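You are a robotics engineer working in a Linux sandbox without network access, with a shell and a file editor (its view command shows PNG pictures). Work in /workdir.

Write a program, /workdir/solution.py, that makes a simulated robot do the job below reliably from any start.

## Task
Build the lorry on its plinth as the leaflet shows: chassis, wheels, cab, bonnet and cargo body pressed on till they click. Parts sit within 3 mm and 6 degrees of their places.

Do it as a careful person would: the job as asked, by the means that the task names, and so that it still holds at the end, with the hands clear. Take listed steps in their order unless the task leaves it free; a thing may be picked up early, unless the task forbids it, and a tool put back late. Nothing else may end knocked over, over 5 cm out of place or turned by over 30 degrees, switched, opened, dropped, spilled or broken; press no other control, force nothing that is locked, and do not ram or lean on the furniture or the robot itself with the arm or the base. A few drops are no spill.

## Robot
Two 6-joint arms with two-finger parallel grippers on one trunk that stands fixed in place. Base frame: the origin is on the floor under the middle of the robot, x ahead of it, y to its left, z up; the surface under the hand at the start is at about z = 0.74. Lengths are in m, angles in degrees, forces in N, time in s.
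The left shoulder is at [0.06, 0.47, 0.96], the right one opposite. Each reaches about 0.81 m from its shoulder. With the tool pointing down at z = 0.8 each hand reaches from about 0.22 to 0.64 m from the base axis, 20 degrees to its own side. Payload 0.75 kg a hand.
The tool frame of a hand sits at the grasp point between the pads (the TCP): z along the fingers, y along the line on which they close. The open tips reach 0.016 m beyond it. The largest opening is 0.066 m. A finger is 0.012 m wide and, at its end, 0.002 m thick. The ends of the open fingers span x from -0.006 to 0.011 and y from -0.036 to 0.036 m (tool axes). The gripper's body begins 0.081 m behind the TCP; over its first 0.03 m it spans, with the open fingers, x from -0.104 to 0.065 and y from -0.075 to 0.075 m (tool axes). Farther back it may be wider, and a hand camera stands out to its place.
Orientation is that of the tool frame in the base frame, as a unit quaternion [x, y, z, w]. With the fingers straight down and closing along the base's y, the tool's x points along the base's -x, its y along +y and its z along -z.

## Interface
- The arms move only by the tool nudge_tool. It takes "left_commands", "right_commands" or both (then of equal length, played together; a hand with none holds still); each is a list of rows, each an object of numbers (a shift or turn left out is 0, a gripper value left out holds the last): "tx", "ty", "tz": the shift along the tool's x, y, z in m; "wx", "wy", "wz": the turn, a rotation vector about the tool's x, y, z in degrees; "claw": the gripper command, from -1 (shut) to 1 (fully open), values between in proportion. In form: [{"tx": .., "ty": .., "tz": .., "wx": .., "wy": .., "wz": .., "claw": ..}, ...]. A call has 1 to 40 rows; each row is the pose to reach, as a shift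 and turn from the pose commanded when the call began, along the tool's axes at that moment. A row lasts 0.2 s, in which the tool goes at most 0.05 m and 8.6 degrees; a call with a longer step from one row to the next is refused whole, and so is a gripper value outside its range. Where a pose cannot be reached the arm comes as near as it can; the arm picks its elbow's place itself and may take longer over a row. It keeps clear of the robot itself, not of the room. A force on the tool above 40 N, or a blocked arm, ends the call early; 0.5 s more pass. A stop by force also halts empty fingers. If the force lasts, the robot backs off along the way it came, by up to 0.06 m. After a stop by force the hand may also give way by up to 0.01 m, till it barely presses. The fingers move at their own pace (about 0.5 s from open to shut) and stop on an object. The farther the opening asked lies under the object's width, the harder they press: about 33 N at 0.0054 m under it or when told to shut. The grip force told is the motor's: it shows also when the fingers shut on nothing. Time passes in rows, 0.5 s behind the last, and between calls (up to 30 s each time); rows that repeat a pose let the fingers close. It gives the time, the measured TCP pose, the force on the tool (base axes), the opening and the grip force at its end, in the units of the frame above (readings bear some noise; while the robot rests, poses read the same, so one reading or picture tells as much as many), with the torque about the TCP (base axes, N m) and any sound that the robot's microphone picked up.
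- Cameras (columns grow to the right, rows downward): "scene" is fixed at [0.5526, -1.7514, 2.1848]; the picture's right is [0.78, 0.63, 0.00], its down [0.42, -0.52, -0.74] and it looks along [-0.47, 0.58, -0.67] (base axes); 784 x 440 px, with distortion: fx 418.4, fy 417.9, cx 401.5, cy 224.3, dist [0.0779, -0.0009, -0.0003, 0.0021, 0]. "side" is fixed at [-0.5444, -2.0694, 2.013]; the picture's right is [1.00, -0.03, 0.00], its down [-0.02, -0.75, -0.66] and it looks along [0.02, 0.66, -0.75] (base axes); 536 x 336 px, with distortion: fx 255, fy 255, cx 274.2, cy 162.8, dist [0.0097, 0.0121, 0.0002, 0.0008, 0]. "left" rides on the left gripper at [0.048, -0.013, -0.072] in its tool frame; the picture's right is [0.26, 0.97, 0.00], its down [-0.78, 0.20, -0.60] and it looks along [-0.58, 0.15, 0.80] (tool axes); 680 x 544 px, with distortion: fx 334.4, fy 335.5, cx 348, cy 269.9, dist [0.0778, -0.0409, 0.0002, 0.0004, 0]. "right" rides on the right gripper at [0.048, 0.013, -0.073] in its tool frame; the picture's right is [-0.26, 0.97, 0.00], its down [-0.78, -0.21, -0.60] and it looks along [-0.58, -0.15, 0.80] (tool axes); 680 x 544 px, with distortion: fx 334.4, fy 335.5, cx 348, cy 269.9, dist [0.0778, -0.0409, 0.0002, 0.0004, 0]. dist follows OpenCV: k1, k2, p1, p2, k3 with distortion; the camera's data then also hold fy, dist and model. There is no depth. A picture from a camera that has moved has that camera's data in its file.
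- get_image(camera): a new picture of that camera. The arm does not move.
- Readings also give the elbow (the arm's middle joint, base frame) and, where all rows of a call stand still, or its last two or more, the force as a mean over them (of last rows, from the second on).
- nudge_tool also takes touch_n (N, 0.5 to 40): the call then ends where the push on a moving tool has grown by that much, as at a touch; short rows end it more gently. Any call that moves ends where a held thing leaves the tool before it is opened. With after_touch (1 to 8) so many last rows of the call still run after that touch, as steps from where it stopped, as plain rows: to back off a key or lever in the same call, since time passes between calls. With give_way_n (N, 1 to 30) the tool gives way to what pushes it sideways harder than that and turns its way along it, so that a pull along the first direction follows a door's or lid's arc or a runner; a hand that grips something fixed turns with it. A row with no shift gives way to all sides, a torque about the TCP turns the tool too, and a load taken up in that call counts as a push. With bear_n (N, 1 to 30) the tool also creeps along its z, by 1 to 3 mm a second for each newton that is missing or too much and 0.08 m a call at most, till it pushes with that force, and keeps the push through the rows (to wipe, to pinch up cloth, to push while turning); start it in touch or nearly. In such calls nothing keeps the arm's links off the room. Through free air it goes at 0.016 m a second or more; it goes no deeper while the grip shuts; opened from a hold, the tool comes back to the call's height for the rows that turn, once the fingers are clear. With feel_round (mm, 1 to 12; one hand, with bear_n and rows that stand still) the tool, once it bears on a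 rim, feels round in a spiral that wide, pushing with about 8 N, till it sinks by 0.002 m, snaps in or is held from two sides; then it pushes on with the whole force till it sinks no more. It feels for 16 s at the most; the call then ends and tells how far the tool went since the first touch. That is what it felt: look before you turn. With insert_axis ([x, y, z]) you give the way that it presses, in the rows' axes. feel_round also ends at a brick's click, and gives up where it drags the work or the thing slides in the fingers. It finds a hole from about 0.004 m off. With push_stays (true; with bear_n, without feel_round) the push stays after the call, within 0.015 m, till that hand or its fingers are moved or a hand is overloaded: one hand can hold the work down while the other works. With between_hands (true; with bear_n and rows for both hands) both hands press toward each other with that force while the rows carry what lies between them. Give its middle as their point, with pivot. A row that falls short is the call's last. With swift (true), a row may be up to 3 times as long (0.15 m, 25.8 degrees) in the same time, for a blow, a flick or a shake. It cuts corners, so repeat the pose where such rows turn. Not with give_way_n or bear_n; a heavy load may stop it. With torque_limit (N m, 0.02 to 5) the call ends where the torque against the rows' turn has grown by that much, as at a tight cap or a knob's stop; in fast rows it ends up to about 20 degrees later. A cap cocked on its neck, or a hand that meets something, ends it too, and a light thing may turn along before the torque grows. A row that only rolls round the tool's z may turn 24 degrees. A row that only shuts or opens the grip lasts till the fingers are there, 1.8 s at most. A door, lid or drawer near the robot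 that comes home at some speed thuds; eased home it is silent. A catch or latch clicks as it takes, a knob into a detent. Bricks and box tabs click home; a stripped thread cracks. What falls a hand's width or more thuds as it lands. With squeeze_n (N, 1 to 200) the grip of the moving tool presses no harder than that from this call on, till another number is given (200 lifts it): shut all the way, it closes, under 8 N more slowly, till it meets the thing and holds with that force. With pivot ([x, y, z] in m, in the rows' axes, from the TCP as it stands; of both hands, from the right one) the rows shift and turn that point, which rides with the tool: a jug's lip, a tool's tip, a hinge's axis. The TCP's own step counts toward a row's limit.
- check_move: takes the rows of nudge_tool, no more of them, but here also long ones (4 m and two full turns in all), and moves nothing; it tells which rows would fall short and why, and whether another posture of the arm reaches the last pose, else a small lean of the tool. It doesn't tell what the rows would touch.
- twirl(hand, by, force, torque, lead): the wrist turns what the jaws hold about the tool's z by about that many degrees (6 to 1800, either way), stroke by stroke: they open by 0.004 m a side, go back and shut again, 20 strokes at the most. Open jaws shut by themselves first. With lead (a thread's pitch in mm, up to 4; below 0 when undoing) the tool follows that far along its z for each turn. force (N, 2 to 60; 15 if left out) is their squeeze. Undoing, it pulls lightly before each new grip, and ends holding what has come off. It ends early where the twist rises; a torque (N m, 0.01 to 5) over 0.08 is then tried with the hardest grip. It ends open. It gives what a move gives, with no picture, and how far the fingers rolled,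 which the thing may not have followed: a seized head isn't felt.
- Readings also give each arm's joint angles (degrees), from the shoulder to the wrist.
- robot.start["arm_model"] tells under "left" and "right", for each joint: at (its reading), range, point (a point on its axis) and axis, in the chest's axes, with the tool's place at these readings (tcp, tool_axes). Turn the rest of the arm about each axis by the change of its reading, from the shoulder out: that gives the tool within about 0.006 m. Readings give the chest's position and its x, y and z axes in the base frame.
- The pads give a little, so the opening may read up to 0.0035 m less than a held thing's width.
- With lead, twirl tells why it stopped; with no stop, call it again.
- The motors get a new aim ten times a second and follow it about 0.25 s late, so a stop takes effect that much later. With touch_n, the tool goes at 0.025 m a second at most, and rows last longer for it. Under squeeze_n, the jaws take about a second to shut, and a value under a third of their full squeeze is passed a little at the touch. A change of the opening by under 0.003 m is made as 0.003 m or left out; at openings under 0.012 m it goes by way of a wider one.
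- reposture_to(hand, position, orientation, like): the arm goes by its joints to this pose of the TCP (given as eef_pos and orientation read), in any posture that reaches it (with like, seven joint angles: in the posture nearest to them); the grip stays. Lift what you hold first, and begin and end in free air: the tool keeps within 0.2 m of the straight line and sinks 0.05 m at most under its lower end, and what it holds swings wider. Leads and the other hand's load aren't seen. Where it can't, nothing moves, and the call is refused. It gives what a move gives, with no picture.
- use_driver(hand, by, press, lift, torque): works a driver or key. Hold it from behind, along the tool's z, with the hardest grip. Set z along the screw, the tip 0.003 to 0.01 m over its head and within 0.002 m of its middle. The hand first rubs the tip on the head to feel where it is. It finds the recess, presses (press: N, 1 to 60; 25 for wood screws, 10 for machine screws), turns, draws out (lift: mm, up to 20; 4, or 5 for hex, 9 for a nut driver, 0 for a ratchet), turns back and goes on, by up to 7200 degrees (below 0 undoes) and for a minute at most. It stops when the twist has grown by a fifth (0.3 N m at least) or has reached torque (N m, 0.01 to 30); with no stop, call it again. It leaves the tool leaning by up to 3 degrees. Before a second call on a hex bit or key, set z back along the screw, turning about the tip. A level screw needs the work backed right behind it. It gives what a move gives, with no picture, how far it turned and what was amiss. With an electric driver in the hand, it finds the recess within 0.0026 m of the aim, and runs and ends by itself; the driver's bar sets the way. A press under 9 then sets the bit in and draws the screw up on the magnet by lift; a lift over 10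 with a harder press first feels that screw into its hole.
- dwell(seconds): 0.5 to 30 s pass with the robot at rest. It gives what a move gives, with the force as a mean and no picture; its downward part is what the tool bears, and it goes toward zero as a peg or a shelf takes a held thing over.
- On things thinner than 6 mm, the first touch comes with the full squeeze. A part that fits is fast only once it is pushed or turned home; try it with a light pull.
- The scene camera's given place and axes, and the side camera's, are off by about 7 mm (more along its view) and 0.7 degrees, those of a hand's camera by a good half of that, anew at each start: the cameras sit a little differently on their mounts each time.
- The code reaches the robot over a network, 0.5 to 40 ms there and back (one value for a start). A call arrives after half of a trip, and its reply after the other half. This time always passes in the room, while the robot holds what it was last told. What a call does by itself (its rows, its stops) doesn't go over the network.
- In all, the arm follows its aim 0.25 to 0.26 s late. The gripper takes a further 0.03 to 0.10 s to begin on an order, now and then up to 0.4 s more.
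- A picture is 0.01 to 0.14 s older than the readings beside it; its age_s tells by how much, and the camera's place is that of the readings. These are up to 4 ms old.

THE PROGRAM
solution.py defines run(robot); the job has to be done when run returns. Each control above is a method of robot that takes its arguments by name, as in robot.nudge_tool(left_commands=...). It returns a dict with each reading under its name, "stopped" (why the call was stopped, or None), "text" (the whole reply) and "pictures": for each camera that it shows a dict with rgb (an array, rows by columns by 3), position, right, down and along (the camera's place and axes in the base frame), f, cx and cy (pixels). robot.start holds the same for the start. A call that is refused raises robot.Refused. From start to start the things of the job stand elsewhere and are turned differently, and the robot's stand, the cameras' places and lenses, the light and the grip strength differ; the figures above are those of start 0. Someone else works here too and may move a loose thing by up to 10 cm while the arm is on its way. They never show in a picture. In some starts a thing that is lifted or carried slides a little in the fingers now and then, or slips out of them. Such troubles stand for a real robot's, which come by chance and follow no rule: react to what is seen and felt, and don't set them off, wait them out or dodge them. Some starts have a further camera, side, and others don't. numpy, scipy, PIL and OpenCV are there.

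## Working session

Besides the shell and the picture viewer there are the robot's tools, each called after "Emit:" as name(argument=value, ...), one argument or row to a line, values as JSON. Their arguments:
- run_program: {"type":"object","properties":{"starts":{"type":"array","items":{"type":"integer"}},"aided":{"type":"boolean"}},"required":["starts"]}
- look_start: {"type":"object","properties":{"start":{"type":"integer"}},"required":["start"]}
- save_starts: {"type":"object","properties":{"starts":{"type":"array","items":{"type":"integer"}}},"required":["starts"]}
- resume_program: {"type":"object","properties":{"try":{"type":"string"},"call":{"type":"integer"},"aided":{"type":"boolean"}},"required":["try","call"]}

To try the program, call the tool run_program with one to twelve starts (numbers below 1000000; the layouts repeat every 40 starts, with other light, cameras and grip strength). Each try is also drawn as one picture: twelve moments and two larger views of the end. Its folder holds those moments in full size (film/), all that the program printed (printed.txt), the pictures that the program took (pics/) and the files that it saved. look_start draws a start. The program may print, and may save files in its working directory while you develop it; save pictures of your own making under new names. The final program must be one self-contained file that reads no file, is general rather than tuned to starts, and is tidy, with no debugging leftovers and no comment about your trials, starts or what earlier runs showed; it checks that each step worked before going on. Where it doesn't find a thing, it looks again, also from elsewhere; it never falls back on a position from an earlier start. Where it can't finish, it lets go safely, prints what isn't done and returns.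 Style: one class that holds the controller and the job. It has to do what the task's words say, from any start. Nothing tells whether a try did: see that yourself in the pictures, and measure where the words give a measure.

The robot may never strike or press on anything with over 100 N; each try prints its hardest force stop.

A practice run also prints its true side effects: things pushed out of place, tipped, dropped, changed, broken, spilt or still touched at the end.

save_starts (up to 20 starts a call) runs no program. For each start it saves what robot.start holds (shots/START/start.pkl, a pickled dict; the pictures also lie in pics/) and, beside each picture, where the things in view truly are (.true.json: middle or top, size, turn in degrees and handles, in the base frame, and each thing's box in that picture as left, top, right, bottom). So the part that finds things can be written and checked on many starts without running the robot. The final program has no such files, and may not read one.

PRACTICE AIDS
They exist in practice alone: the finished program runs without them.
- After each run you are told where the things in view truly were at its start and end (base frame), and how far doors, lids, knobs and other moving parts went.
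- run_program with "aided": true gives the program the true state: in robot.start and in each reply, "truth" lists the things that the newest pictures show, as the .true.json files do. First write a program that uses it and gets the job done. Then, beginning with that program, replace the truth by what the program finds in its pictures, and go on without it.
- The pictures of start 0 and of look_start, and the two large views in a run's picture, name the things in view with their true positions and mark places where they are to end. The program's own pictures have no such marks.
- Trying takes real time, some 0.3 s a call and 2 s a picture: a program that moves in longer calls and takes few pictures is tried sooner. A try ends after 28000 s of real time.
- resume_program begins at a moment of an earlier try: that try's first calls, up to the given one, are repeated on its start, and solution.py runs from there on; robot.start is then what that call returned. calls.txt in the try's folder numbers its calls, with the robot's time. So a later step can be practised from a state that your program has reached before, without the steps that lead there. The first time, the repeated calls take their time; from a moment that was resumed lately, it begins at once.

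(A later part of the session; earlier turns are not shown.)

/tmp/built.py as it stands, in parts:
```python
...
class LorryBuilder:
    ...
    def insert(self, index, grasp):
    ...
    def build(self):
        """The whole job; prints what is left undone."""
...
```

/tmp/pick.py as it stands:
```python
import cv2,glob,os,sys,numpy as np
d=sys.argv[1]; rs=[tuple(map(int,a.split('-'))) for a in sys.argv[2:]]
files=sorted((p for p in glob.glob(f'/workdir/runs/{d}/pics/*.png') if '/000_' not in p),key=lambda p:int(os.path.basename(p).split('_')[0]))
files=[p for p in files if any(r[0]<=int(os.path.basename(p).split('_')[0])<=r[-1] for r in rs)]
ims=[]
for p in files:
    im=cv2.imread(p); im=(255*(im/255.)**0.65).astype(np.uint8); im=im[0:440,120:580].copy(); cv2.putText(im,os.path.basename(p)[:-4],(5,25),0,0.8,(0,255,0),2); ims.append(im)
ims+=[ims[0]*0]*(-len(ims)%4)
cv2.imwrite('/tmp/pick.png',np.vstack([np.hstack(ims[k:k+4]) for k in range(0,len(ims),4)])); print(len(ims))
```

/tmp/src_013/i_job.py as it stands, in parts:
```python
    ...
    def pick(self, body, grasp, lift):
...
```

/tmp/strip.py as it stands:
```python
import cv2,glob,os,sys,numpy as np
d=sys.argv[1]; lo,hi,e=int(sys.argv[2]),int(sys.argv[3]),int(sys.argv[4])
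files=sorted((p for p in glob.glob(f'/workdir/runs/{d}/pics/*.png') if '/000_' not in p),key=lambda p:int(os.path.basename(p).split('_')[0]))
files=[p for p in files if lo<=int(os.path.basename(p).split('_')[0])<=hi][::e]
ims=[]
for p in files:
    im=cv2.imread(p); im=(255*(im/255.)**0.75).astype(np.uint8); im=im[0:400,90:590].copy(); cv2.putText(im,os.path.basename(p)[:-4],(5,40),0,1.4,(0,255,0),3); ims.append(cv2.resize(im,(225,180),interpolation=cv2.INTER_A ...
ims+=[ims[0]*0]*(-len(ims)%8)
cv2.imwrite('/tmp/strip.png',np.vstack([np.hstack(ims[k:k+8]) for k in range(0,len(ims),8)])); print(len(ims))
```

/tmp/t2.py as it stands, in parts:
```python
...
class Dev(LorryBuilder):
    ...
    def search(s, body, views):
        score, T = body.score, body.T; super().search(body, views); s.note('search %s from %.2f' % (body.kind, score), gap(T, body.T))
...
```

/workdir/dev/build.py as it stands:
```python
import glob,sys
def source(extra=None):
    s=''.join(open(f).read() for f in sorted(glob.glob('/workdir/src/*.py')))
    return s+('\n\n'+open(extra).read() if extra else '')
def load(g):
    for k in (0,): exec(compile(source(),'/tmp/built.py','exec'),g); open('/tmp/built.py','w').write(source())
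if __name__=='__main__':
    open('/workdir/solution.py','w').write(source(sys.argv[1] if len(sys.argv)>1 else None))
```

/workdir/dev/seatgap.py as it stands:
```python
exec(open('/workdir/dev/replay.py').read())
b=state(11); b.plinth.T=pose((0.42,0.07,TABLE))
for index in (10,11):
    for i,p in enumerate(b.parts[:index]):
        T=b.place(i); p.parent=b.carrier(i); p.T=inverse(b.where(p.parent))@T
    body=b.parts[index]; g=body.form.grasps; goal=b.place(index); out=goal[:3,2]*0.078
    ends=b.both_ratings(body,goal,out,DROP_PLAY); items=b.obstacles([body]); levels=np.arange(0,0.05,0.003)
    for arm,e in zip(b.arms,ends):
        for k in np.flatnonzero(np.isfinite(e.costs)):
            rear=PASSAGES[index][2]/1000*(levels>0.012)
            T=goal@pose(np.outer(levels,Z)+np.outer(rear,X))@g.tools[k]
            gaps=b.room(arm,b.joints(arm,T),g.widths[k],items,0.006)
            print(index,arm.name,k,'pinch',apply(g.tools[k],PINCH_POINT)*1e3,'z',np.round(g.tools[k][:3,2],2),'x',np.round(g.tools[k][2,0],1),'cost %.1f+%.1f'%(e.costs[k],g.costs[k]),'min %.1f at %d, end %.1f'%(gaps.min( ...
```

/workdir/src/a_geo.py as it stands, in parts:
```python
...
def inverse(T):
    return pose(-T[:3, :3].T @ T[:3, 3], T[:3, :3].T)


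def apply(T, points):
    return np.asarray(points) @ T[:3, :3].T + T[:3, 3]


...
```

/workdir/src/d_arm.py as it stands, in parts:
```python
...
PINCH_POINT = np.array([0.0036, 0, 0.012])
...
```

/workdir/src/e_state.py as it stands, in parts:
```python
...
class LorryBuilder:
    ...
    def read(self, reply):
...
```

```bash
cd /workdir && awk '/ 10 seat: plan/{p=1} / 12 windscreen/{p=0} p' runs/035_start58/log.txt | grep -v "judge\|  #" | cut -c1-260; ls runs/035_start58 | grep -v "^ov"
```

```text
 1203 10 seat: plan left 7.2 regrasp True hands 0 [14.1  0.  48.7] [  -0. -165.   -0.]
  look [164] tool [-1.  -0.2  0.2] plinth [-0.  0.  0.] left:0.62/413 righ:0.48/47 plin:0.41/1059 chas:0.40/883 whee:0.32/141 whee:0.42/242 whee:0.44/80 bonn:0.40/65 seat:0.56/174 seat:0.41/197 roof:0.55/71 tank:0.40/169
  look [165] tool [ 0.2  0.2 -0.6] plinth [ 0.  0. -0.] left:0.63/419 righ:0.33/156 plin:0.44/792 chas:0.44/622 whee:0.45/249 whee:0.35/79 seat:0.53/198 seat:0.45/203 roof:0.48/70
  look [166] tool [-0.  -0.1 -0.3] plinth [ 0. -0. -0.] left:0.62/377 righ:0.32/59 plin:0.43/677 chas:0.44/499 whee:0.44/243 seat:0.53/289 seat:0.42/221 roof:0.44/75
  look [167] tool [-0.6  0.5  0. ] plinth [ 0.1 -1.2  0.5] hand [-0.3 -0.5 -0.1 -0.2  0.3 -0.1] left:0.59/66 plin:0.59/90 seat:0.67/282 seat:0.55/64
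  creep e0 n9 (left/aside/press) 3.6/1.0/0 2.9/1.2/0 2.0/0.6/0 1.4/0.5/1 0.6/0.9/0 0.1/0.8/1 0.0/1.1/1 0.0/1.2/1 -0.1/1.2/0
  look [168] tool [-0.3 -0.5 -0.2] plinth [-0.8  0.2 -0.1] left:0.68/159 plin:0.52/403 whee:0.27/48 seat:0.66/173
 1249 10 seat: plan left 3.4 regrasp False hands 0 [-8.6 -0.  39.9] [166.3   0.   68.9]
  look [169] tool [ 0.3 -0.2  0.2] plinth [-0.  0. -0.] left:0.72/400 seat:0.57/254 seat:0.39/124
  look [170] tool [-0.2 -0.2 -0.1] plinth [-0. -0.  0.] left:0.70/274 seat:0.56/285 seat:0.47/106
  look [171] tool [ 0.2 -0.4 -0.1] plinth [ 0. -0.  0.] left:0.87/133 seat:0.55/296 seat:0.44/123
  look [172] tool [-0.2  0.4  0.3] plinth [ 0.2  0.9 -0.4] hand [-0.1 -0.1  0.4  0.1 -0.9 -0.1] left:0.71/54 righ:0.62/212 plin:0.59/1679 stee:0.39/150 seat:0.58/285 wind:0.48/75 roof:0.68/225 drum:0.66/145 tail:0.44/58
  look [173, 174] tool [0.2 0.  0.3] plinth [ 0.4  0.  -0.1] hand [-0.2  0.3  0.7  0.6 -0.5  0.3] left:0.67/182 righ:0.59/121 plin:0.61/3892 stee:0.41/317 seat:0.60/610 roof:0.59/187 carg:0.66/472 drum:0.62/81
  look [175, 176] tool [0.2 0.  0.1] plinth [ 0.  0. -0.] hand [ 0.   0.  -0.1  0.1  0.1 -0. ] left:0.68/185 righ:0.57/126 plin:0.60/3936 stee:0.41/321 seat:0.61/582 roof:0.61/209 carg:0.65/479 drum:0.61/96
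 1295 10 seat: before [ 1.5  4.5 67.7] [ 0.1 -0.2  0.7]
        truth: est-true rel. plinth [-0.3 -0.1 -0.2] tilt 0 (plinth [ 0.8 -2.5  0.3])
  creep e50 n49 (left/aside/press) 54.0/0.7/0 53.4/0.9/1 51.5/0.0/0 49.2/0.0/-1 46.1/0.6/1 42.0/1.3/1 39.6/0.5/0 33.4/1.1/0 30.8/3.3/1 25.2/1.5/0 20.9/0.3/0 16.8/0.2/0 13.8/0.6/3 9.0/0.4/0 5.4/1.0/0 2.3/0.4/0 -3.1/0.7/0
  look [177, 178] tool [ 0.5  0.6 -0.2] plinth [ 0.1  0.1 -0. ] hand [ 0.1  0.1 -0.2  0.   0.   0.1] left:0.70/198 righ:0.63/191 plin:0.60/3818 stee:0.35/270 seat:0.47/316 roof:0.63/297 carg:0.65/583 drum:0.60/194
 1333 10 seat: crept [ 0.5  3.5 11.2] [0.6 0.2 0.7]
        truth: est-true rel. plinth [-0.1 -0.3 -0.8] tilt 0 (plinth [ 0.8 -2.4  0.2])
  look [179, 180] tool [0.2 0.1 0.2] plinth [ 0. -0. -0.] hand [ 0.  0. -0.  0. -0.  0.] left:0.70/202 righ:0.65/186 plin:0.60/3859 stee:0.37/267 seat:0.46/318 roof:0.63/293 carg:0.65/572 drum:0.61/187
 1340 10 seat: before [ 0.8 -0.5 13.3] [ 0.1 -0.1  0.3]
        truth: est-true rel. plinth [ 0.1 -0.1 -0.6] tilt 0 (plinth [ 0.8 -2.4  0.2])
  creep e9 n23 (left/aside/press) 13.8/1.8/0 13.6/1.4/-0 12.5/0.6/0 12.4/0.5/1 11.8/0.5/0 11.8/0.5/1 11.8/0.5/1 10.4/0.5/0 8.9/0.6/0 8.9/0.5/1 7.8/0.5/0 6.7/0.4/0 5.8/0.9/0 5.8/1.0/1 5.8/1.1/2 4.0/0.4/0 3.2/0.3/1 1.2/0.4/0 -0.1/0.6/0 -0.1/0.6/1 -0.2/0.8/2 -0.3
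 1360 10 seat: search seat from 0.41 [0. 0. 0.] [0. 0. 0.]
  look [181, 182] tool [ 0.1 -0.1  0. ] plinth [ 0.  -0.1  0. ] hand [ 0.4  0.  -0.6  0.1 -0.5  0.1] left:0.71/195 righ:0.65/198 plin:0.61/3523 stee:0.32/253 seat:0.41/207 roof:0.61/306 carg:0.64/596 drum:0.57/201
 1360 10 seat: crept [ 0.7 -0.3  0.5] [0.5 0.1 0.2]
        truth: est-true rel. plinth [ 0.1 -0.1  0.6] tilt 1 (plinth [ 0.9 -2.5  0.2])
  look [183, 184] tool [ 0.   0.1 -0.4] plinth [ 0.  -0.1  0. ] left:0.73/207 righ:0.63/200 plin:0.62/4499 stee:0.40/342 seat:0.49/212 roof:0.64/261 carg:0.65/670 drum:0.63/170
 1368 10 seat: result [ 0.7 -1.3  2.6] score 0.49 click False 
        truth: est-true rel. plinth [-0.2 -0.2 -1.2] tilt 0 (plinth [ 0.9 -2.6  0.2])
 1368 11 seat: plan left 3.9 regrasp False hands 0 [-8.6 -0.  39.9] [166.3   0.   68.9]
  look [185] tool [-0.6  0.6  0.3] plinth [-0.  0. -0.] left:0.64/435 seat:0.56/248 tank:0.65/165
  look [186] tool [ 0.8 -1.  -0.1] plinth [-0.  0.  0.] left:0.67/369 seat:0.57/280 tank:0.67/198
  look [187] tool [ 0.1 -0.  -0.3] plinth [ 0.  0. -0.] left:0.63/207 seat:0.59/296 tank:0.63/245
  look [188] tool [-0.1  0.   0.5] plinth [-0.  -0.4  0. ] hand [ 0.1 -0.1  0.3 -0.2 -0.8 -0.4] left:0.50/81 righ:0.62/161 plin:0.59/1829 stee:0.27/99 seat:0.43/60 seat:0.58/286 roof:0.67/220 drum:0.66/149
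  look [189, 190] tool [ 0.4 -0.2  0. ] plinth [ 0.   0.2 -0.1] hand [-0.2  0.   0.8  0.1 -0.5 -0.4] left:0.63/332 righ:0.46/142 plin:0.58/4627 stee:0.32/329 seat:0.60/630 roof:0.70/92 drum:0.64/100
  look [191, 192] tool [ 0.1  0.  -0. ] plinth [ 0.1  0.  -0. ] hand [ 0.  -0.  -0.  -0.1 -0.  -0.1] left:0.64/332 righ:0.47/150 plin:0.58/4580 stee:0.32/313 seat:0.57/603 roof:0.71/120 carg:0.64/43 drum:0.65/111
 1434 11 seat: before [-1.6 -5.  67.6] [-0.7 -0.   0.2]
        truth: est-true rel. plinth [-0.5  0.3 -0.3] tilt 0 (plinth [ 1.  -2.8  0.2])
  creep e50 n54 (left/aside/press) 53.6/1.0/0 52.6/0.4/0 51.2/0.6/0 47.9/0.9/0 47.9/0.9/-2 47.1/0.7/0 43.3/0.4/0 40.6/1.0/0 34.8/1.0/0 30.6/1.5/1 26.3/2.7/0 22.1/0.6/0 17.4/3.0/0 13.7/0.8/0 10.1/0.9/0 7.1/1.4/0 2.8/0.9/0 -1.4/2.1/0
  look [193, 194] tool [0.2 0.4 0.1] plinth [-0.1  0.   0. ] hand [-0.  -0.  -0.1 -0.1 -0.   0. ] left:0.69/346 righ:0.50/173 plin:0.58/4413 stee:0.29/229 seat:0.40/208 seat:0.49/471 roof:0.67/273 carg:0.67/104 drum:0.58/167
 1476 11 seat: crept [-3.2 -6.  12.3] [-0.6  0.3  0.1]
        truth: est-true rel. plinth [ 0.   0.1 -0.6] tilt 0 (plinth [ 0.9 -2.7  0.2])
  look [195, 196] tool [ 0.  -0.  -0.3] plinth [ 0.1 -0.  -0. ] hand [ 0.   0.  -0.   0.  -0.   0.1] left:0.68/347 righ:0.48/168 plin:0.57/4631 stee:0.31/229 seat:0.42/194 seat:0.47/488 roof:0.67/275 carg:0.68/92 drum:0.58/144
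 1480 11 seat: before [-0.  -1.1 13.1] [-0.2 -0.   0. ]
        truth: est-true rel. plinth [-0.1  0.   0.1] tilt 0 (plinth [ 1.  -2.8  0.2])
  creep e9 n23 (left/aside/press) 13.3/2.0/0 12.8/1.8/-2 12.6/1.8/0 12.4/0.7/-0 11.7/0.6/0 11.6/0.5/2 11.6/0.6/2 10.0/0.3/0 10.1/1.5/0 9.9/1.1/1 8.6/0.5/0 8.7/0.2/3 8.3/0.1/3 7.3/0.1/1 7.2/0.0/1 5.7/0.3/0 3.8/0.6/0 1.8/0.6/0 -0.0/0.2/0 0.0/0.3/2 -0.1/0.5/3 -0.
 1499 11 seat: search seat from 0.40 [0. 0. 0.] [0. 0. 0.]
  look [197, 198] tool [-0.   0.1  0.4] plinth [ 0.2 -0.1  0. ] hand [ 0.1 -0.   0.1 -0.2 -1.1  0.5] left:0.68/345 righ:0.46/153 plin:0.57/4429 stee:0.28/229 seat:0.41/222 seat:0.40/398 roof:0.63/231 carg:0.71/50 drum:0.59/43
 1499 11 seat: crept [ 0.6 -0.  -0.1] [ 0.2  1.2 -0.3]
        truth: est-true rel. plinth [-0.1  0.9 -0. ] tilt 1 (plinth [ 1.2 -2.8  0.2])
 1508 11 seat: search seat from 0.44 [0. 0. 0.] [0. 0. 0.]
  look [199, 200] tool [ 0.4  0.5 -0.2] plinth [ 0.   0.1 -0. ] left:0.66/427 righ:0.50/217 plin:0.58/5309 stee:0.35/277 seat:0.43/253 seat:0.45/386 roof:0.66/226 carg:0.66/178 drum:0.60/102
 1508 11 seat: result [ 0.3 -0.1  1.1] score 0.45 click False 
        truth: est-true rel. plinth [ 0.1 -0.3 -0. ] tilt 0 (plinth [ 1.2 -2.7  0.1])
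calls.pkl
calls.txt
film.png
log.txt
printed.txt
servo.pkl
solution.py
views.pkl
```

```bash
cd /workdir && cat > /tmp/seats.py <<'EOF'
import re,glob,sys,pickle,numpy as np
sys.path.insert(0,'/workdir/dev')
import build; build.load(globals())
np.set_printoptions(precision=1,suppress=True,linewidth=220)
num=lambda s:np.array([float(x) for x in re.findall(r'-?\d+\.?\d*',s)])
rows=[]
for f in sorted(glob.glob('/workdir/runs/0*/log.txt')):
    if not int(sys.argv[1])<=int(f.split('/')[3][:3])<=int(sys.argv[2]): continue
    L=open(f).read().splitlines()
    if not any('seat: before' in l for l in L): continue
    V=[]; fh=open(f.replace('log.txt','views.pkl'),'rb')
    while 1:
        try: V.append(pickle.load(fh))
        except EOFError: break
    cur=None; look=None
    for l in L:
        m=re.match(r'  look \[([\d, ]+)\]',l)
        if m:
            look=int(num(m.group(1))[0]); h=re.search(r'hand \[(.*?)\]',l)
            if cur and h: cur['turn'].append(num(h.group(1))[4])
        m=re.match(r' *\d+ (1[01]) seat: (\w+)(.*)',l)
        if l.startswith('  creep') and cur: cur['n'].append(int(l.split()[2][1:]))
        if not m: continue
        if m.group(2)=='before' and not cur:
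            name,pic,snap,tag=V[look-1]; T=inverse(snap['bodies'][3+int(m.group(1))][1])
            cur=dict(f=f.split('/')[3],step=m.group(1),arm=name,T=T,x=snap['bodies'][2][1][:2,3],turn=[],n=[],h=[])
        if cur and m.group(2)=='crept': cur['h'].append(num(m.group(3))[2])
        if cur and m.group(2) in('result','SETBACK'):
            T=cur['T']; tilt=np.degrees(np.arctan2(T[0,2],-T[2,2]))
            rows.append((T[0,0]>0,tilt,'%s %s %5s cam %s tilt %4.0f pinch %s plinth %s creeps %s h %s turn %.0f %s'%(cur['f'],cur['step'],cur['arm'],'rear ' if T[0,0]>0 else 'front',tilt,apply(T,PINCH_POINT)[::2]*1e3,np.round(cur['x']*1e3),cur['n'],np.array(cur['h']),sum(cur['turn']),m.group(3)[:60] if m.group(2)=='SETBACK' else ''))); cur=None
for r in sorted(rows): print(r[2])
EOF
python3 /tmp/seats.py 31 35
```

```text
033_start40 11  left cam front tilt   37 pinch [ 3.9 33.7] plinth [404. 106.] creeps [49, 150, 29, 30] h [12.2  5.8 13.2 13.3] turn -2  RuntimeError('the seat does not go down') 
035_start61 10  left cam rear  tilt   23 pinch [ 1.5 35. ] plinth [390.  81.] creeps [43, 22] h [11.2 -0.4] turn -0 
035_start63 10  left cam rear  tilt   23 pinch [ 3.6 35. ] plinth [388.  76.] creeps [46, 20] h [12.   0.7] turn -0 
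034_start0 10  left cam rear  tilt   28 pinch [ 1.8 35. ] plinth [386. 108.] creeps [47, 32] h [11.8  0.1] turn -0 
032_start19 10  left cam rear  tilt   30 pinch [ 3.5 35.9] plinth [381.  98.] creeps [46, 20] h [10.9 -0.3] turn -1 
033_start45 10  left cam rear  tilt   30 pinch [ 2.4 33.6] plinth [402. 108.] creeps [40, 29] h [10.7  0.4] turn -0 
033_start49 11  left cam rear  tilt   30 pinch [ 2.3 35.2] plinth [379.  91.] creeps [46, 25] h [10.7 -0.2] turn -2 
033_start40 11  left cam rear  tilt   30 pinch [ 3.4 33.6] plinth [405. 105.] creeps [50, 78, 27] h [11.3  5.4 -0.1] turn -2 
033_start45 11  left cam rear  tilt   30 pinch [ 2.8 34.2] plinth [402. 108.] creeps [51, 38] h [11.7  0.1] turn -1 
033_start40 10  left cam rear  tilt   30 pinch [ 2.5 34.4] plinth [403. 107.] creeps [48, 35] h [12. -0.] turn -0 
033_start55 10  left cam rear  tilt   30 pinch [ 3.5 33.6] plinth [377.  66.] creeps [50, 132] h [10.1  0. ] turn 0 
033_start49 10  left cam rear  tilt   30 pinch [ 3.2 34.7] plinth [378.  92.] creeps [45, 118] h [10.3 -0.4] turn -0 
035_start65 11  left cam rear  tilt   30 pinch [ 3.1 34.8] plinth [387.  79.] creeps [53, 23] h [11.1 -0.1] turn -0 
032_start19 11  left cam rear  tilt   30 pinch [ 3.  33.9] plinth [380.  98.] creeps [46, 18] h [11.1 -0.4] turn -1 
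032_start1 11  left cam rear  tilt   30 pinch [ 3.1 35.6] plinth [385.  78.] creeps [47, 50] h [12.2  0.3] turn -2 
032_start2 11  left cam rear  tilt   30 pinch [ 3.5 35.9] plinth [380.  74.] creeps [50, 20] h [12.8  0.2] turn -1 
032_start2 10  left cam rear  tilt   31 pinch [ 3.6 34.7] plinth [380.  74.] creeps [49, 22] h [12.8  0.7] turn -0 
034_start0 11  left cam rear  tilt   31 pinch [ 2.9 35.4] plinth [387. 108.] creeps [50, 103, 31] h [9.8 2.7 2.3] turn -0 
033_start40 11  left cam rear  tilt   31 pinch [ 3.8 34.7] plinth [404. 106.] creeps [50, 160, 124, 83] h [11.   5.8  5.7  6.6] turn -3  RuntimeError('the seat does not go down') 
035_start63 11  left cam rear  tilt   31 pinch [ 3.5 35.3] plinth [388.  75.] creeps [46, 22] h [11.  -0.6] turn -1 
033_start56 10  left cam rear  tilt   31 pinch [ 2.6 33.8] plinth [390.  79.] creeps [48, 37] h [11.7  0.6] turn 0 
033_start57 10  left cam rear  tilt   31 pinch [ 3.3 36. ] plinth [384.  54.] creeps [45, 115] h [12.5  1.3] turn 0 
032_start1 10  left cam rear  tilt   31 pinch [ 2.8 35.2] plinth [385.  79.] creeps [49, 70] h [10.7 -0.4] turn -0 
034_start15 10  left cam rear  tilt   31 pinch [ 1.2 35.8] plinth [387.  72.] creeps [49, 27] h [11.  -0.1] turn -2 
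033_start56 11 right cam rear  tilt   43 pinch [ 4.  34.7] plinth [390.  79.] creeps [40, 22] h [11.4  0.1] turn -1 
033_start57 11 right cam rear  tilt   45 pinch [ 3.6 33.3] plinth [385.  54.] creeps [42, 16] h [11.6  0.3] turn -0 
034_start15 11  left cam rear  tilt   45 pinch [ 3.7 34.9] plinth [388.  70.] creeps [47, 21] h [11.3  0.1] turn -2 
035_start70 11  left cam rear  tilt   45 pinch [ 2.4 32.9] plinth [385.  80.] creeps [54, 20] h [10.   0.4] turn -2 
035_start68 11  left cam rear  tilt   45 pinch [ 2.7 33.2] plinth [374.  56.] creeps [49, 19] h [11.3  0.4] turn -2 
035_start62 10  left cam rear  tilt   45 pinch [ 2.7 34.1] plinth [385.  79.] creeps [51, 22] h [11.7  0.4] turn -1 
035_start64 10  left cam rear  tilt   45 pinch [ 2.6 34.5] plinth [385.  81.] creeps [51, 25] h [11.3  0.1] turn -0 
035_start68 10  left cam rear  tilt   45 pinch [ 2.6 33.6] plinth [374.  57.] creeps [47, 32] h [12.3  0.3] turn -2 
035_start65 10  left cam rear  tilt   46 pinch [ 2.5 33.7] plinth [386.  79.] creeps [48, 20] h [11.5  0.1] turn -1 
035_start61 11  left cam rear  tilt   46 pinch [ 2.9 35. ] plinth [390.  81.] creeps [49, 22] h [11.7  0.2] turn -0 
033_start55 11 right cam rear  tilt   46 pinch [ 2.5 34.6] plinth [378.  66.] creeps [45, 22] h [11.6 -0.8] turn -1 
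035_start64 11 right cam rear  tilt   46 pinch [ 1.9 34.9] plinth [385.  80.] creeps [41, 22] h [11.3  0. ] turn -1 
035_start62 11  left cam rear  tilt   46 pinch [ 2.7 36.2] plinth [386.  78.] creeps [48, 25] h [11.6  0.6] turn -1 
035_start58 11  left cam rear  tilt   47 pinch [ 1.5 36.2] plinth [386.  80.] creeps [54, 23] h [12.3 -0.1] turn -1 
035_start58 10  left cam rear  tilt   47 pinch [ 1.1 35.9] plinth [386.  80.] creeps [49, 23] h [11.2  0.5] turn -0 
035_start70 10  left cam rear  tilt   47 pinch [ 0.8 35.3] plinth [384.  82.] creeps [50, 21] h [11.3  0.3] turn -3 
```

```bash
cd /workdir && python3 /tmp/strip.py 041_start82 950 1500 2 && cp /tmp/strip.png /tmp/s1.png && python3 /tmp/strip.py 042_start91 1000 1600 2 && python3 -c "
import cv2,numpy as np
cv2.imwrite('/tmp/strip.png',np.vstack([cv2.imread('/tmp/s1.png'),cv2.imread('/tmp/strip.png')]))"
```

```text
32
48
```

View /tmp/strip.png

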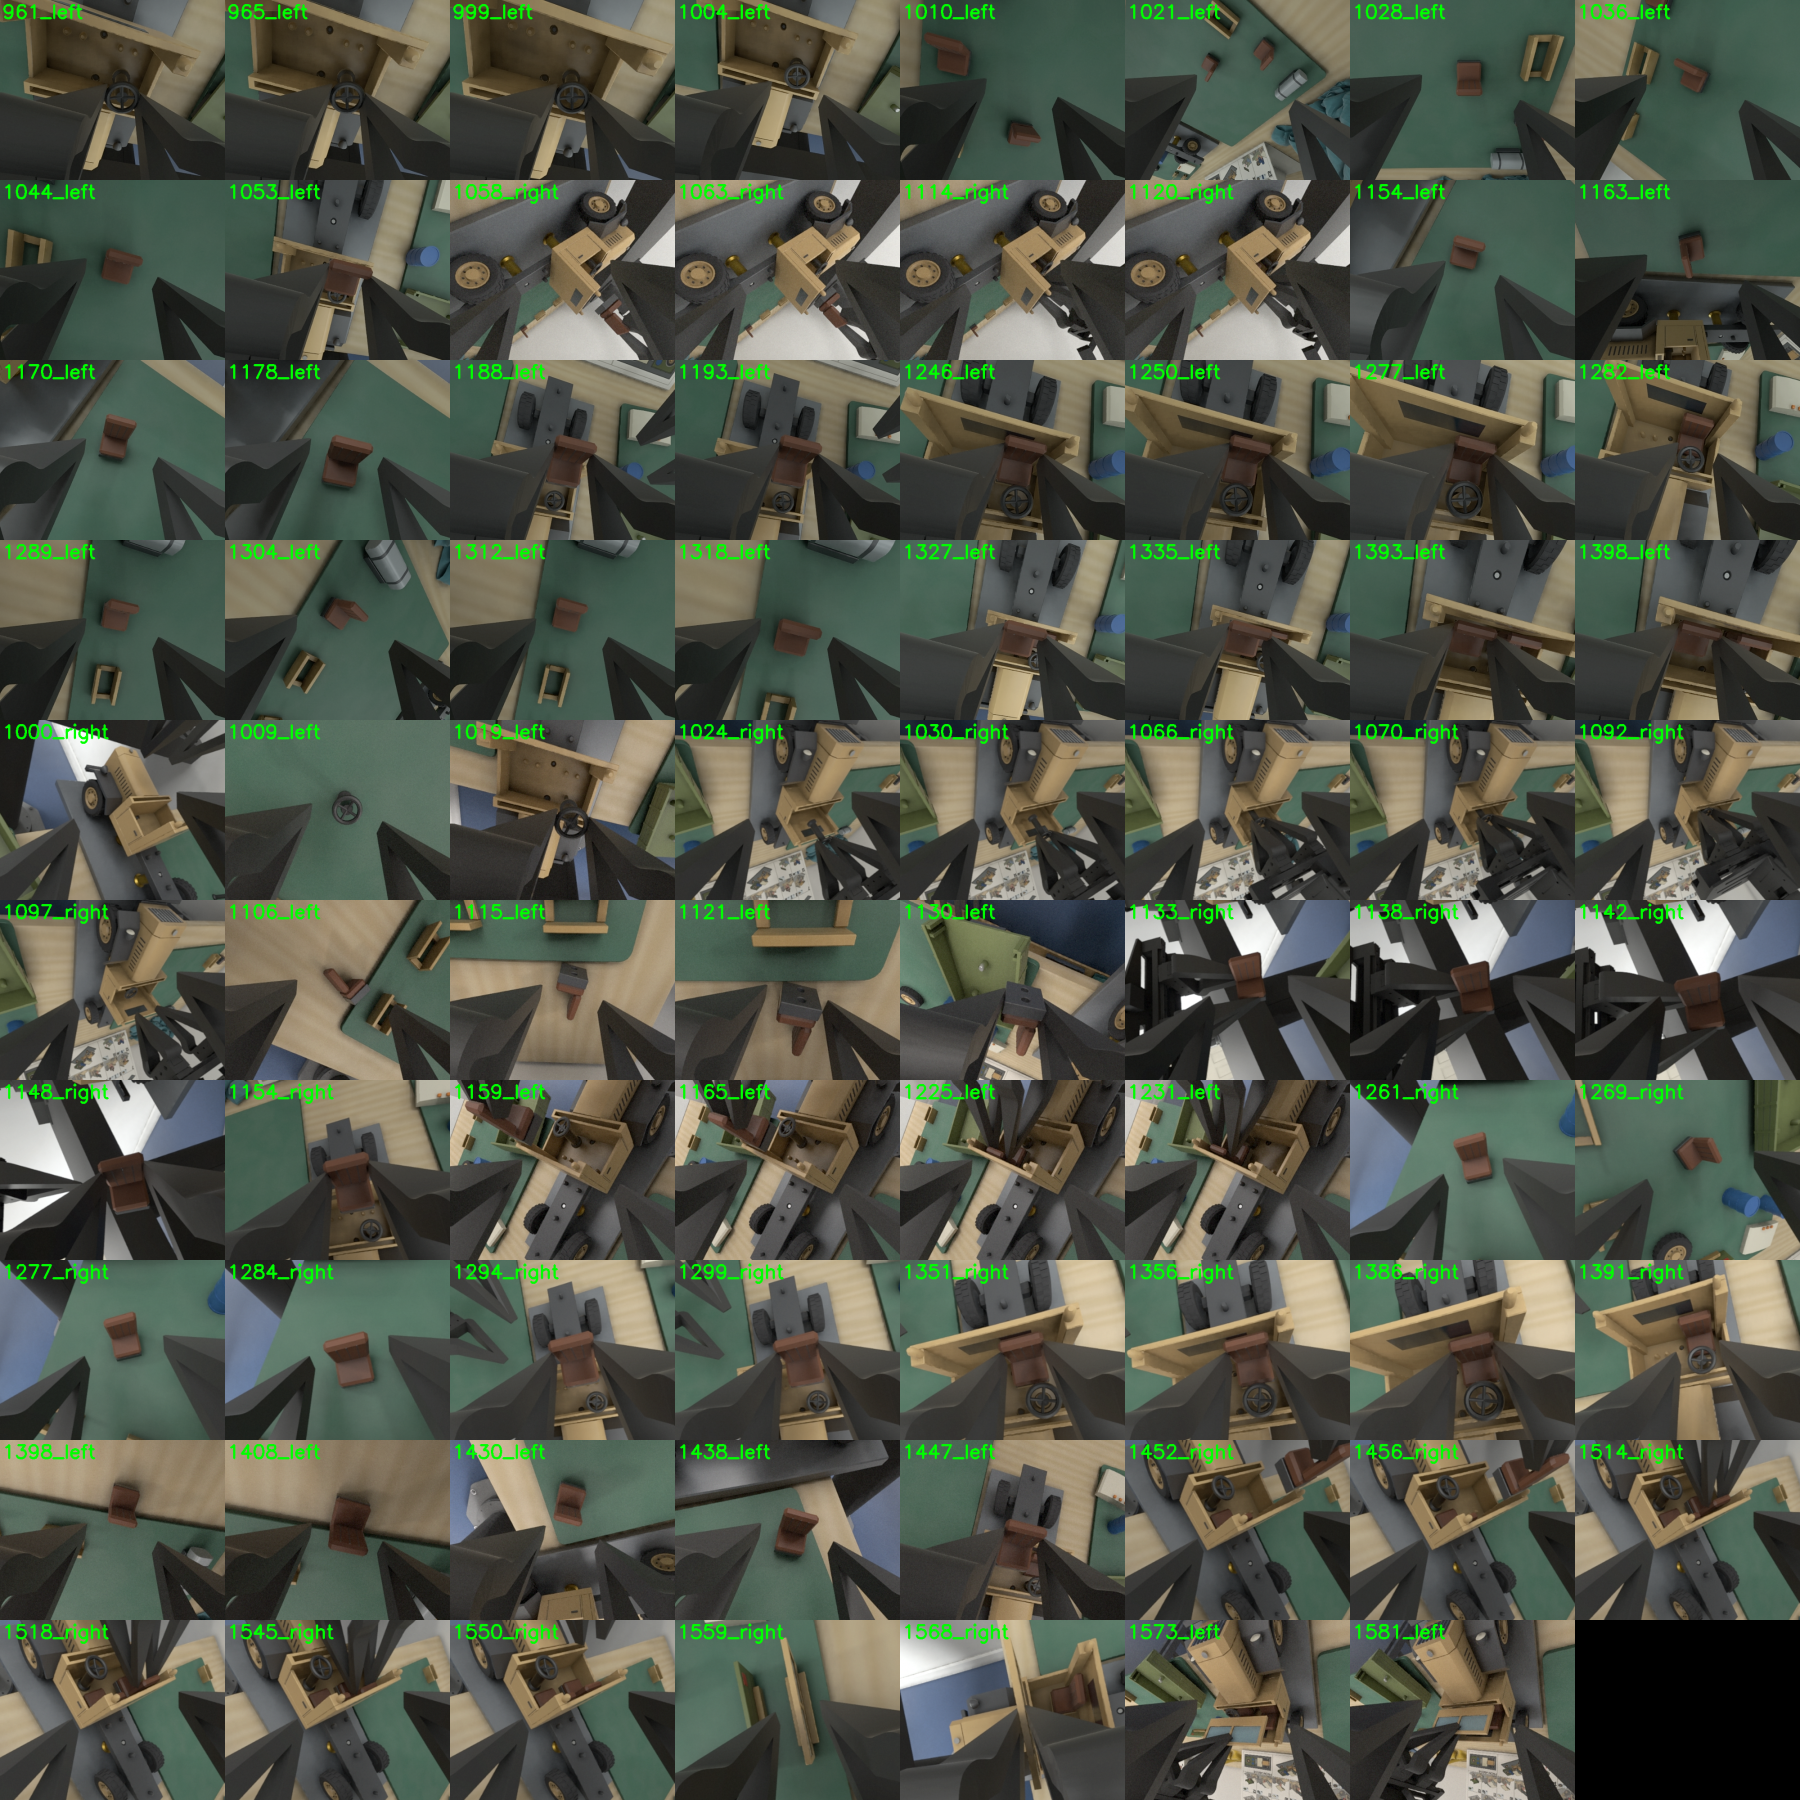

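```bash
cd /workdir && python3 /tmp/pick.py 041_start82 1113-1120 && cp /tmp/pick.png /tmp/s1.png && python3 /tmp/pick.py 042_start91 1224-1231 && python3 -c "
import cv2,numpy as np
cv2.imwrite('/tmp/pick.png',np.vstack([cv2.imread('/tmp/s1.png'),cv2.imread('/tmp/pick.png')]))"; ls runs/042_start91/pics | grep -E "^12(24|30)"; cat runs/042_start91/pics/1224_right.json; cat runs/042_start91/pics/1230_right.json; dev/py seatgap.py
```

```text
4
4
1224_right.json
1224_right.png
1230_right.json
1230_right.png
{"position": [0.3735, 0.058, 0.9403], "right": [-0.1216, -0.983, -0.1374], "down": [-0.9526, 0.1545, -0.2618], "along": [0.2785, 0.099, -0.9553], "f": 334.4, "cx": 348.0, "cy": 269.9, "fy": 335.5, "dist": [0.0778, -0.0409, 0.0002, 0.0004, 0], "model": "radial", "age_s": 0.041}{"position": [0.3712, 0.0518, 0.9386], "right": [-0.116, -0.9841, -0.1342], "down": [-0.9542, 0.1479, -0.2602], "along": [0.2758, 0.0979, -0.9562], "f": 334.4, "cx": 348.0, "cy": 269.9, "fy": 335.5, "dist": [0.0778, -0.0409, 0.0002, 0.0004, 0], "model": "radial", "age_s": 0.033}10 left 185 pinch [ 5.2  0.  36. ] z [ 0.79  0.   -0.61] x 0.8 cost 3.5+0.6 min 0.4 at 21, end 0.4
10 left 186 pinch [ 5.2  0.  36. ] z [ 0.71  0.   -0.71] x 0.7 cost 3.4+0.6 min -0.5 at 15, end 0.4
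10 left 212 pinch [ 2.4  0.  34. ] z [ 0.71  0.   -0.71] x -0.7 cost 3.0+0.4 min 0.4 at 21, end 0.8
10 left 213 pinch [ 2.4  0.  34. ] z [ 0.61  0.   -0.79] x -0.6 cost 3.2+0.4 min -0.2 at 15, end 0.3
10 left 237 pinch [ 2.4  0.  34. ] z [ 0.79  0.   -0.61] x 0.8 cost 2.4+0.4 min 1.3 at 15, end 1.8
10 left 238 pinch [ 2.4  0.  34. ] z [ 0.71  0.   -0.71] x 0.7 cost 2.3+0.4 min 0.5 at 15, end 1.6
10 left 239 pinch [ 2.4  0.  34. ] z [ 0.61  0.   -0.79] x 0.6 cost 2.8+0.4 min 0.3 at 21, end 0.8
10 left 240 pinch [ 2.4  0.  34. ] z [ 0.5   0.   -0.87] x 0.5 cost 3.1+0.4 min -0.0 at 15, end 0.3
10 left 241 pinch [ 2.4  0.  34. ] z [ 0.38  0.   -0.92] x 0.4 cost 3.3+0.4 min -1.1 at 18, end 0.0
10 right 185 pinch [ 5.2  0.  36. ] z [ 0.79  0.   -0.61] x 0.8 cost 3.9+0.6 min 0.3 at 0, end 0.3
10 right 186 pinch [ 5.2  0.  36. ] z [ 0.71  0.   -0.71] x 0.7 cost 3.7+0.6 min -0.5 at 15, end 0.3
10 right 212 pinch [ 2.4  0.  34. ] z [ 0.71  0.   -0.71] x -0.7 cost 3.4+0.4 min 0.3 at 15, end 0.8
10 right 213 pinch [ 2.4  0.  34. ] z [ 0.61  0.   -0.79] x -0.6 cost 3.7+0.4 min -0.2 at 18, end 0.3
10 right 237 pinch [ 2.4  0.  34. ] z [ 0.79  0.   -0.61] x 0.8 cost 2.7+0.4 min 1.3 at 21, end 1.8
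10 right 238 pinch [ 2.4  0.  34. ] z [ 0.71  0.   -0.71] x 0.7 cost 2.7+0.4 min 0.5 at 21, end 1.6
10 right 239 pinch [ 2.4  0.  34. ] z [ 0.61  0.   -0.79] x 0.6 cost 3.3+0.4 min 0.3 at 15, end 0.8
10 right 240 pinch [ 2.4  0.  34. ] z [ 0.5   0.   -0.87] x 0.5 cost 3.8+0.4 min -0.0 at 18, end 0.3
11 left 185 pinch [ 5.2  0.  36. ] z [ 0.79  0.   -0.61] x 0.8 cost 3.6+0.6 min 0.3 at 3, end 0.3
11 left 186 pinch [ 5.2  0.  36. ] z [ 0.71  0.   -0.71] x 0.7 cost 3.4+0.6 min 0.3 at 0, end 0.3
11 left 212 pinch [ 2.4  0.  34. ] z [ 0.71  0.   -0.71] x -0.7 cost 3.0+0.4 min 0.8 at 0, end 0.8
11 left 213 pinch [ 2.4  0.  34. ] z [ 0.61  0.   -0.79] x -0.6 cost 3.2+0.4 min 0.3 at 0, end 0.3
11 left 237 pinch [ 2.4  0.  34. ] z [ 0.79  0.   -0.61] x 0.8 cost 2.4+0.4 min 1.8 at 6, end 1.8
11 left 238 pinch [ 2.4  0.  34. ] z [ 0.71  0.   -0.71] x 0.7 cost 2.4+0.4 min 1.6 at 0, end 1.6
11 left 239 pinch [ 2.4  0.  34. ] z [ 0.61  0.   -0.79] x 0.6 cost 2.8+0.4 min 0.8 at 0, end 0.8
11 left 240 pinch [ 2.4  0.  34. ] z [ 0.5   0.   -0.87] x 0.5 cost 3.0+0.4 min 0.3 at 0, end 0.3
11 left 241 pinch [ 2.4  0.  34. ] z [ 0.38  0.   -0.92] x 0.4 cost 3.3+0.4 min 0.0 at 0, end 0.0
11 right 185 pinch [ 5.2  0.  36. ] z [ 0.79  0.   -0.61] x 0.8 cost 5.1+0.6 min 0.3 at 12, end 0.3
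11 right 186 pinch [ 5.2  0.  36. ] z [ 0.71  0.   -0.71] x 0.7 cost 5.8+0.6 min 0.3 at 0, end 0.3
11 right 237 pinch [ 2.4  0.  34. ] z [ 0.79  0.   -0.61] x 0.8 cost 3.8+0.4 min 1.8 at 12, end 1.8
11 right 238 pinch [ 2.4  0.  34. ] z [ 0.71  0.   -0.71] x 0.7 cost 4.5+0.4 min 1.6 at 12, end 1.6
```

View /tmp/pick.png

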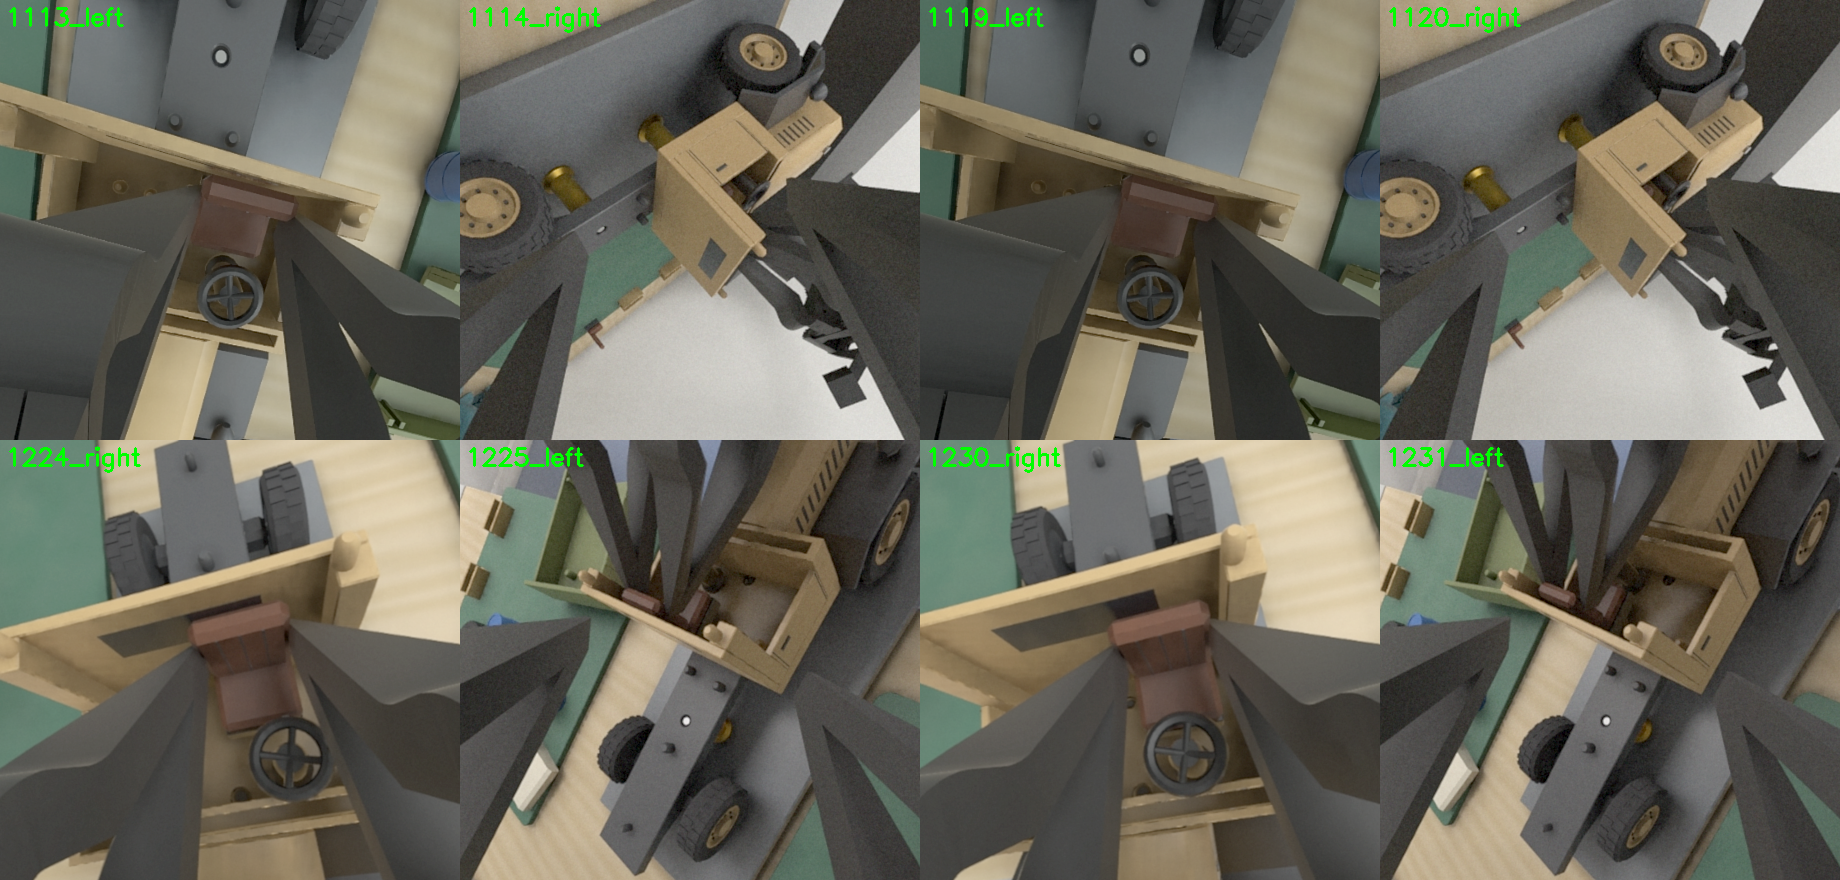

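```bash
cd /workdir && for p in 041_start82/pics/1113_left 041_start82/pics/1119_left 042_start94/pics/1038_right 042_start94/pics/1044_right 042_start93/pics/1469_right 042_start93/pics/1473_right; do cut -c1-150 runs/$p.json; echo; done | grep .; cat > /tmp/seats2.py <<'EOF'
import re,glob,sys,pickle,numpy as np
np.set_printoptions(precision=1,suppress=True,linewidth=250)
num=lambda s:np.array([float(x) for x in re.findall(r'-?\d+\.?\d*',s)])
for f in sorted(glob.glob('/workdir/runs/03[2-5]*/log.txt')):
    L=open(f).read().splitlines()
    if not any('seat: before' in l for l in L): continue
    V=[]; fh=open(f.replace('log.txt','views.pkl'),'rb')
    while 1:
        try: V.append(pickle.load(fh))
        except EOFError: break
    C={c[0]:c for c in pickle.load(open(f.replace('log.txt','calls.pkl'),'rb'))}
    prev=None
    for l in L:
        m=re.match(r'  look \[([\d, ]+)\]',l)
        if m: look=int(num(m.group(1))[0])
        m=re.match(r' *\d+ (1[01]) seat: (\w+)(.*)',l)
        if not m: continue
        if m.group(2)=='crept': prev=(look,num(m.group(3))) if num(m.group(3))[2]>8 else None
        if m.group(2)=='before' and prev and num(m.group(3))[2]<30:
            name=V[look-1][0]; n0,n1=V[prev[0]-1][1]['rgb'],V[look-1][1]['rgb']
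            P=[np.array(C[n][3][name+'_eef_pos'])*1e3 for n in range(n0-1,n1) if n in C]
            print(f.split('/')[3],m.group(1),name[0],' '.join(str(p-P[0]+prev[1][:3]-[0,0,13]) for p in P[:-1]),'seen',num(m.group(3))[:3]-[0,0,13]); prev=None
EOF
python3 /tmp/seats2.py
```

```text
{"position": [0.3674, 0.063, 0.9523], "right": [0.2121, -0.9731, 0.0901], "down": [-0.9631, -0.1925, 0.1882], "along": [-0.1658, -0.1267, -0.978], "f"
{"position": [0.3677, 0.0622, 0.9518], "right": [0.2083, -0.9738, 0.0907], "down": [-0.9632, -0.1882, 0.192], "along": [-0.1699, -0.1273, -0.9772], "f
{"position": [0.34, 0.0425, 0.9421], "right": [-0.1804, -0.9632, -0.1992], "down": [-0.9749, 0.2019, -0.0936], "along": [0.1304, 0.1774, -0.9755], "f"
{"position": [0.3362, 0.0357, 0.9386], "right": [-0.1803, -0.9604, -0.2125], "down": [-0.9745, 0.2038, -0.094], "along": [0.1336, 0.1901, -0.9726], "f
{"position": [0.3369, 0.0494, 0.9477], "right": [-0.2023, -0.9526, -0.2274], "down": [-0.9635, 0.2353, -0.1279], "along": [0.1754, 0.1932, -0.9653], "
{"position": [0.3338, 0.0436, 0.9466], "right": [-0.1865, -0.9516, -0.244], "down": [-0.963, 0.2263, -0.1466], "along": [0.1948, 0.2076, -0.9586], "f"
032_start1 10 l [ 1.2  5.5 -2.3] seen [-0.3  0.   0.2]
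032_start1 11 l [-1.9 -5.  -0.8] seen [-0.4 -0.8 -0.1]
032_start19 10 l [ 1.3  5.6 -2.1] [0.1 4.1 0.7] seen [-1.5 -0.4 -0.1]
032_start19 11 l [-1.4 -3.5 -1.9] seen [ 0.5 -1.6 -0.1]
032_start2 10 l [ 0.6  4.1 -0.2] seen [-1.   1.  -1.2]
032_start2 11 l [-1.4 -4.8 -0.2] [-1.5 -4.1  0.3] seen [-0.8  0.2 -1.4]
033_start40 10 l [ 0.6  4.8 -1. ] seen [-0.5  1.  -0.5]
033_start40 11 l [-1.7 -4.4 -2. ] [-2.2 -3.8 -1.1] seen [-0.5 -0.6 -0.4]
033_start40 11 l [-0.9 -4.8 -0.8] [-1.5 -3.9  0.4] seen [-1.5  0.4 -1.3]
033_start40 11 l [-0.9 -1.9  0.2] [-0.8 -2.   0.3] seen [-1.3 -1.8  1. ]
033_start40 11 l [-1.3 -4.7 -1.7] [-1.6 -4.2  0.3] seen [-1.2  1.4 -1.1]
033_start45 10 l [ 1.1  3.8 -2.3] seen [0.2 0.4 0.5]
033_start45 11 l [-1.2 -4.  -1.3] seen [-1.9  0.5 -0.4]
033_start49 10 l [ 1.3  5.  -2.7] seen [-1.   0.7 -0.9]
033_start49 11 l [-1.5 -4.5 -2.3] seen [-1.1 -0.2 -0.6]
033_start55 10 l [ 0.9  5.2 -2.9] [ 0.8  5.2 -2.5] [ 0.7  4.7 -1. ] seen [-0.9  0.5 -0.2]
033_start55 11 r [-1.8 -4.7 -1.4] [-0.9 -3.7  0.5] seen [-0.4 -0.1 -0.8]
033_start56 10 l [ 0.2  4.6 -1.3] seen [-0.9 -0.   0.2]
033_start56 11 r [-1.6 -5.1 -1.6] [-0.  -4.   3.9] [-0. -4.  4.] [ 0.1 -5.4  1.2] seen [ 0.  -0.6 -0.9]
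033_start57 10 l [ 1.4  5.1 -0.5] seen [-0.1  1.3 -1.4]
033_start57 11 r [-1.6 -3.6 -1.4] seen [-0.8  0.2 -1.6]
034_start0 10 l [ 0.4  5.1 -1.2] seen [-0.9  0.3 -1.2]
034_start0 11 l [-2.3 -3.  -3.2] seen [-1.  -1.1  0.3]
034_start15 10 l [ 1.1  8.2 -2. ] seen [ 0.1 -0.1  1.5]
034_start15 11 l [-1.7 -4.2 -1.7] [-0.5 -3.8  0.9] seen [ 0.7 -1.3  0.6]
035_start58 10 l [ 0.5  3.5 -1.8] [2.5 2.6 0.9] [ 2.2  5.  -0.6] [4.  3.9 1. ] seen [ 0.8 -0.5  0.3]
035_start58 11 l [-3.2 -6.  -0.7] seen [-0.  -1.1  0.1]
035_start61 10 l [ 0.5  4.9 -1.8] [ 0.7  7.9 -2.2] seen [-0.1  0.8  0.5]
035_start61 11 l [-1.5 -4.2 -1.3] seen [-0.6 -1.  -0.4]
035_start62 10 l [-0.4  4.3 -1.3] [-0.6  4.3 -1.3] [-0.5  3.5 -0.3] seen [ 0.2  0.6 -0.5]
035_start62 11 l [-1.5 -4.3 -1.4] [-1.9 -4.6  0.2] seen [-0.6  0.9 -1.1]
035_start63 10 l [ 0.8  5.3 -1. ] [-0.1  1.1 -1.2] seen [-0.7  0.8 -1.9]
035_start63 11 l [-2.8 -4.9 -2. ] seen [-0.7 -0.  -0.3]
035_start64 10 l [ 0.8  3.8 -1.7] seen [-0.5 -0.5  0.6]
035_start64 11 r [-1.1 -4.8 -1.7] [-0.4 -3.9  5.4] [-0.3 -3.5  2.8] seen [ 0.3  1.1 -0.7]
035_start65 10 l [ 1.   4.3 -1.5] seen [-0.1  1.2 -0.9]
035_start65 11 l [ 0.1 -3.2 -1.9] seen [ 0.3 -0.8 -1. ]
035_start68 10 l [ 0.8  4.4 -0.7] seen [-1.5  0.2 -0.5]
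035_start68 11 l [-2.1 -4.7 -1.7] seen [-0.2 -0.3 -1.9]
035_start70 10 l [ 0.2  4.3 -1.7] seen [-0.4  1.  -1.2]
035_start70 11 l [-1.9 -5.4 -3. ] seen [ 0.1 -0.9 -0.5]
```

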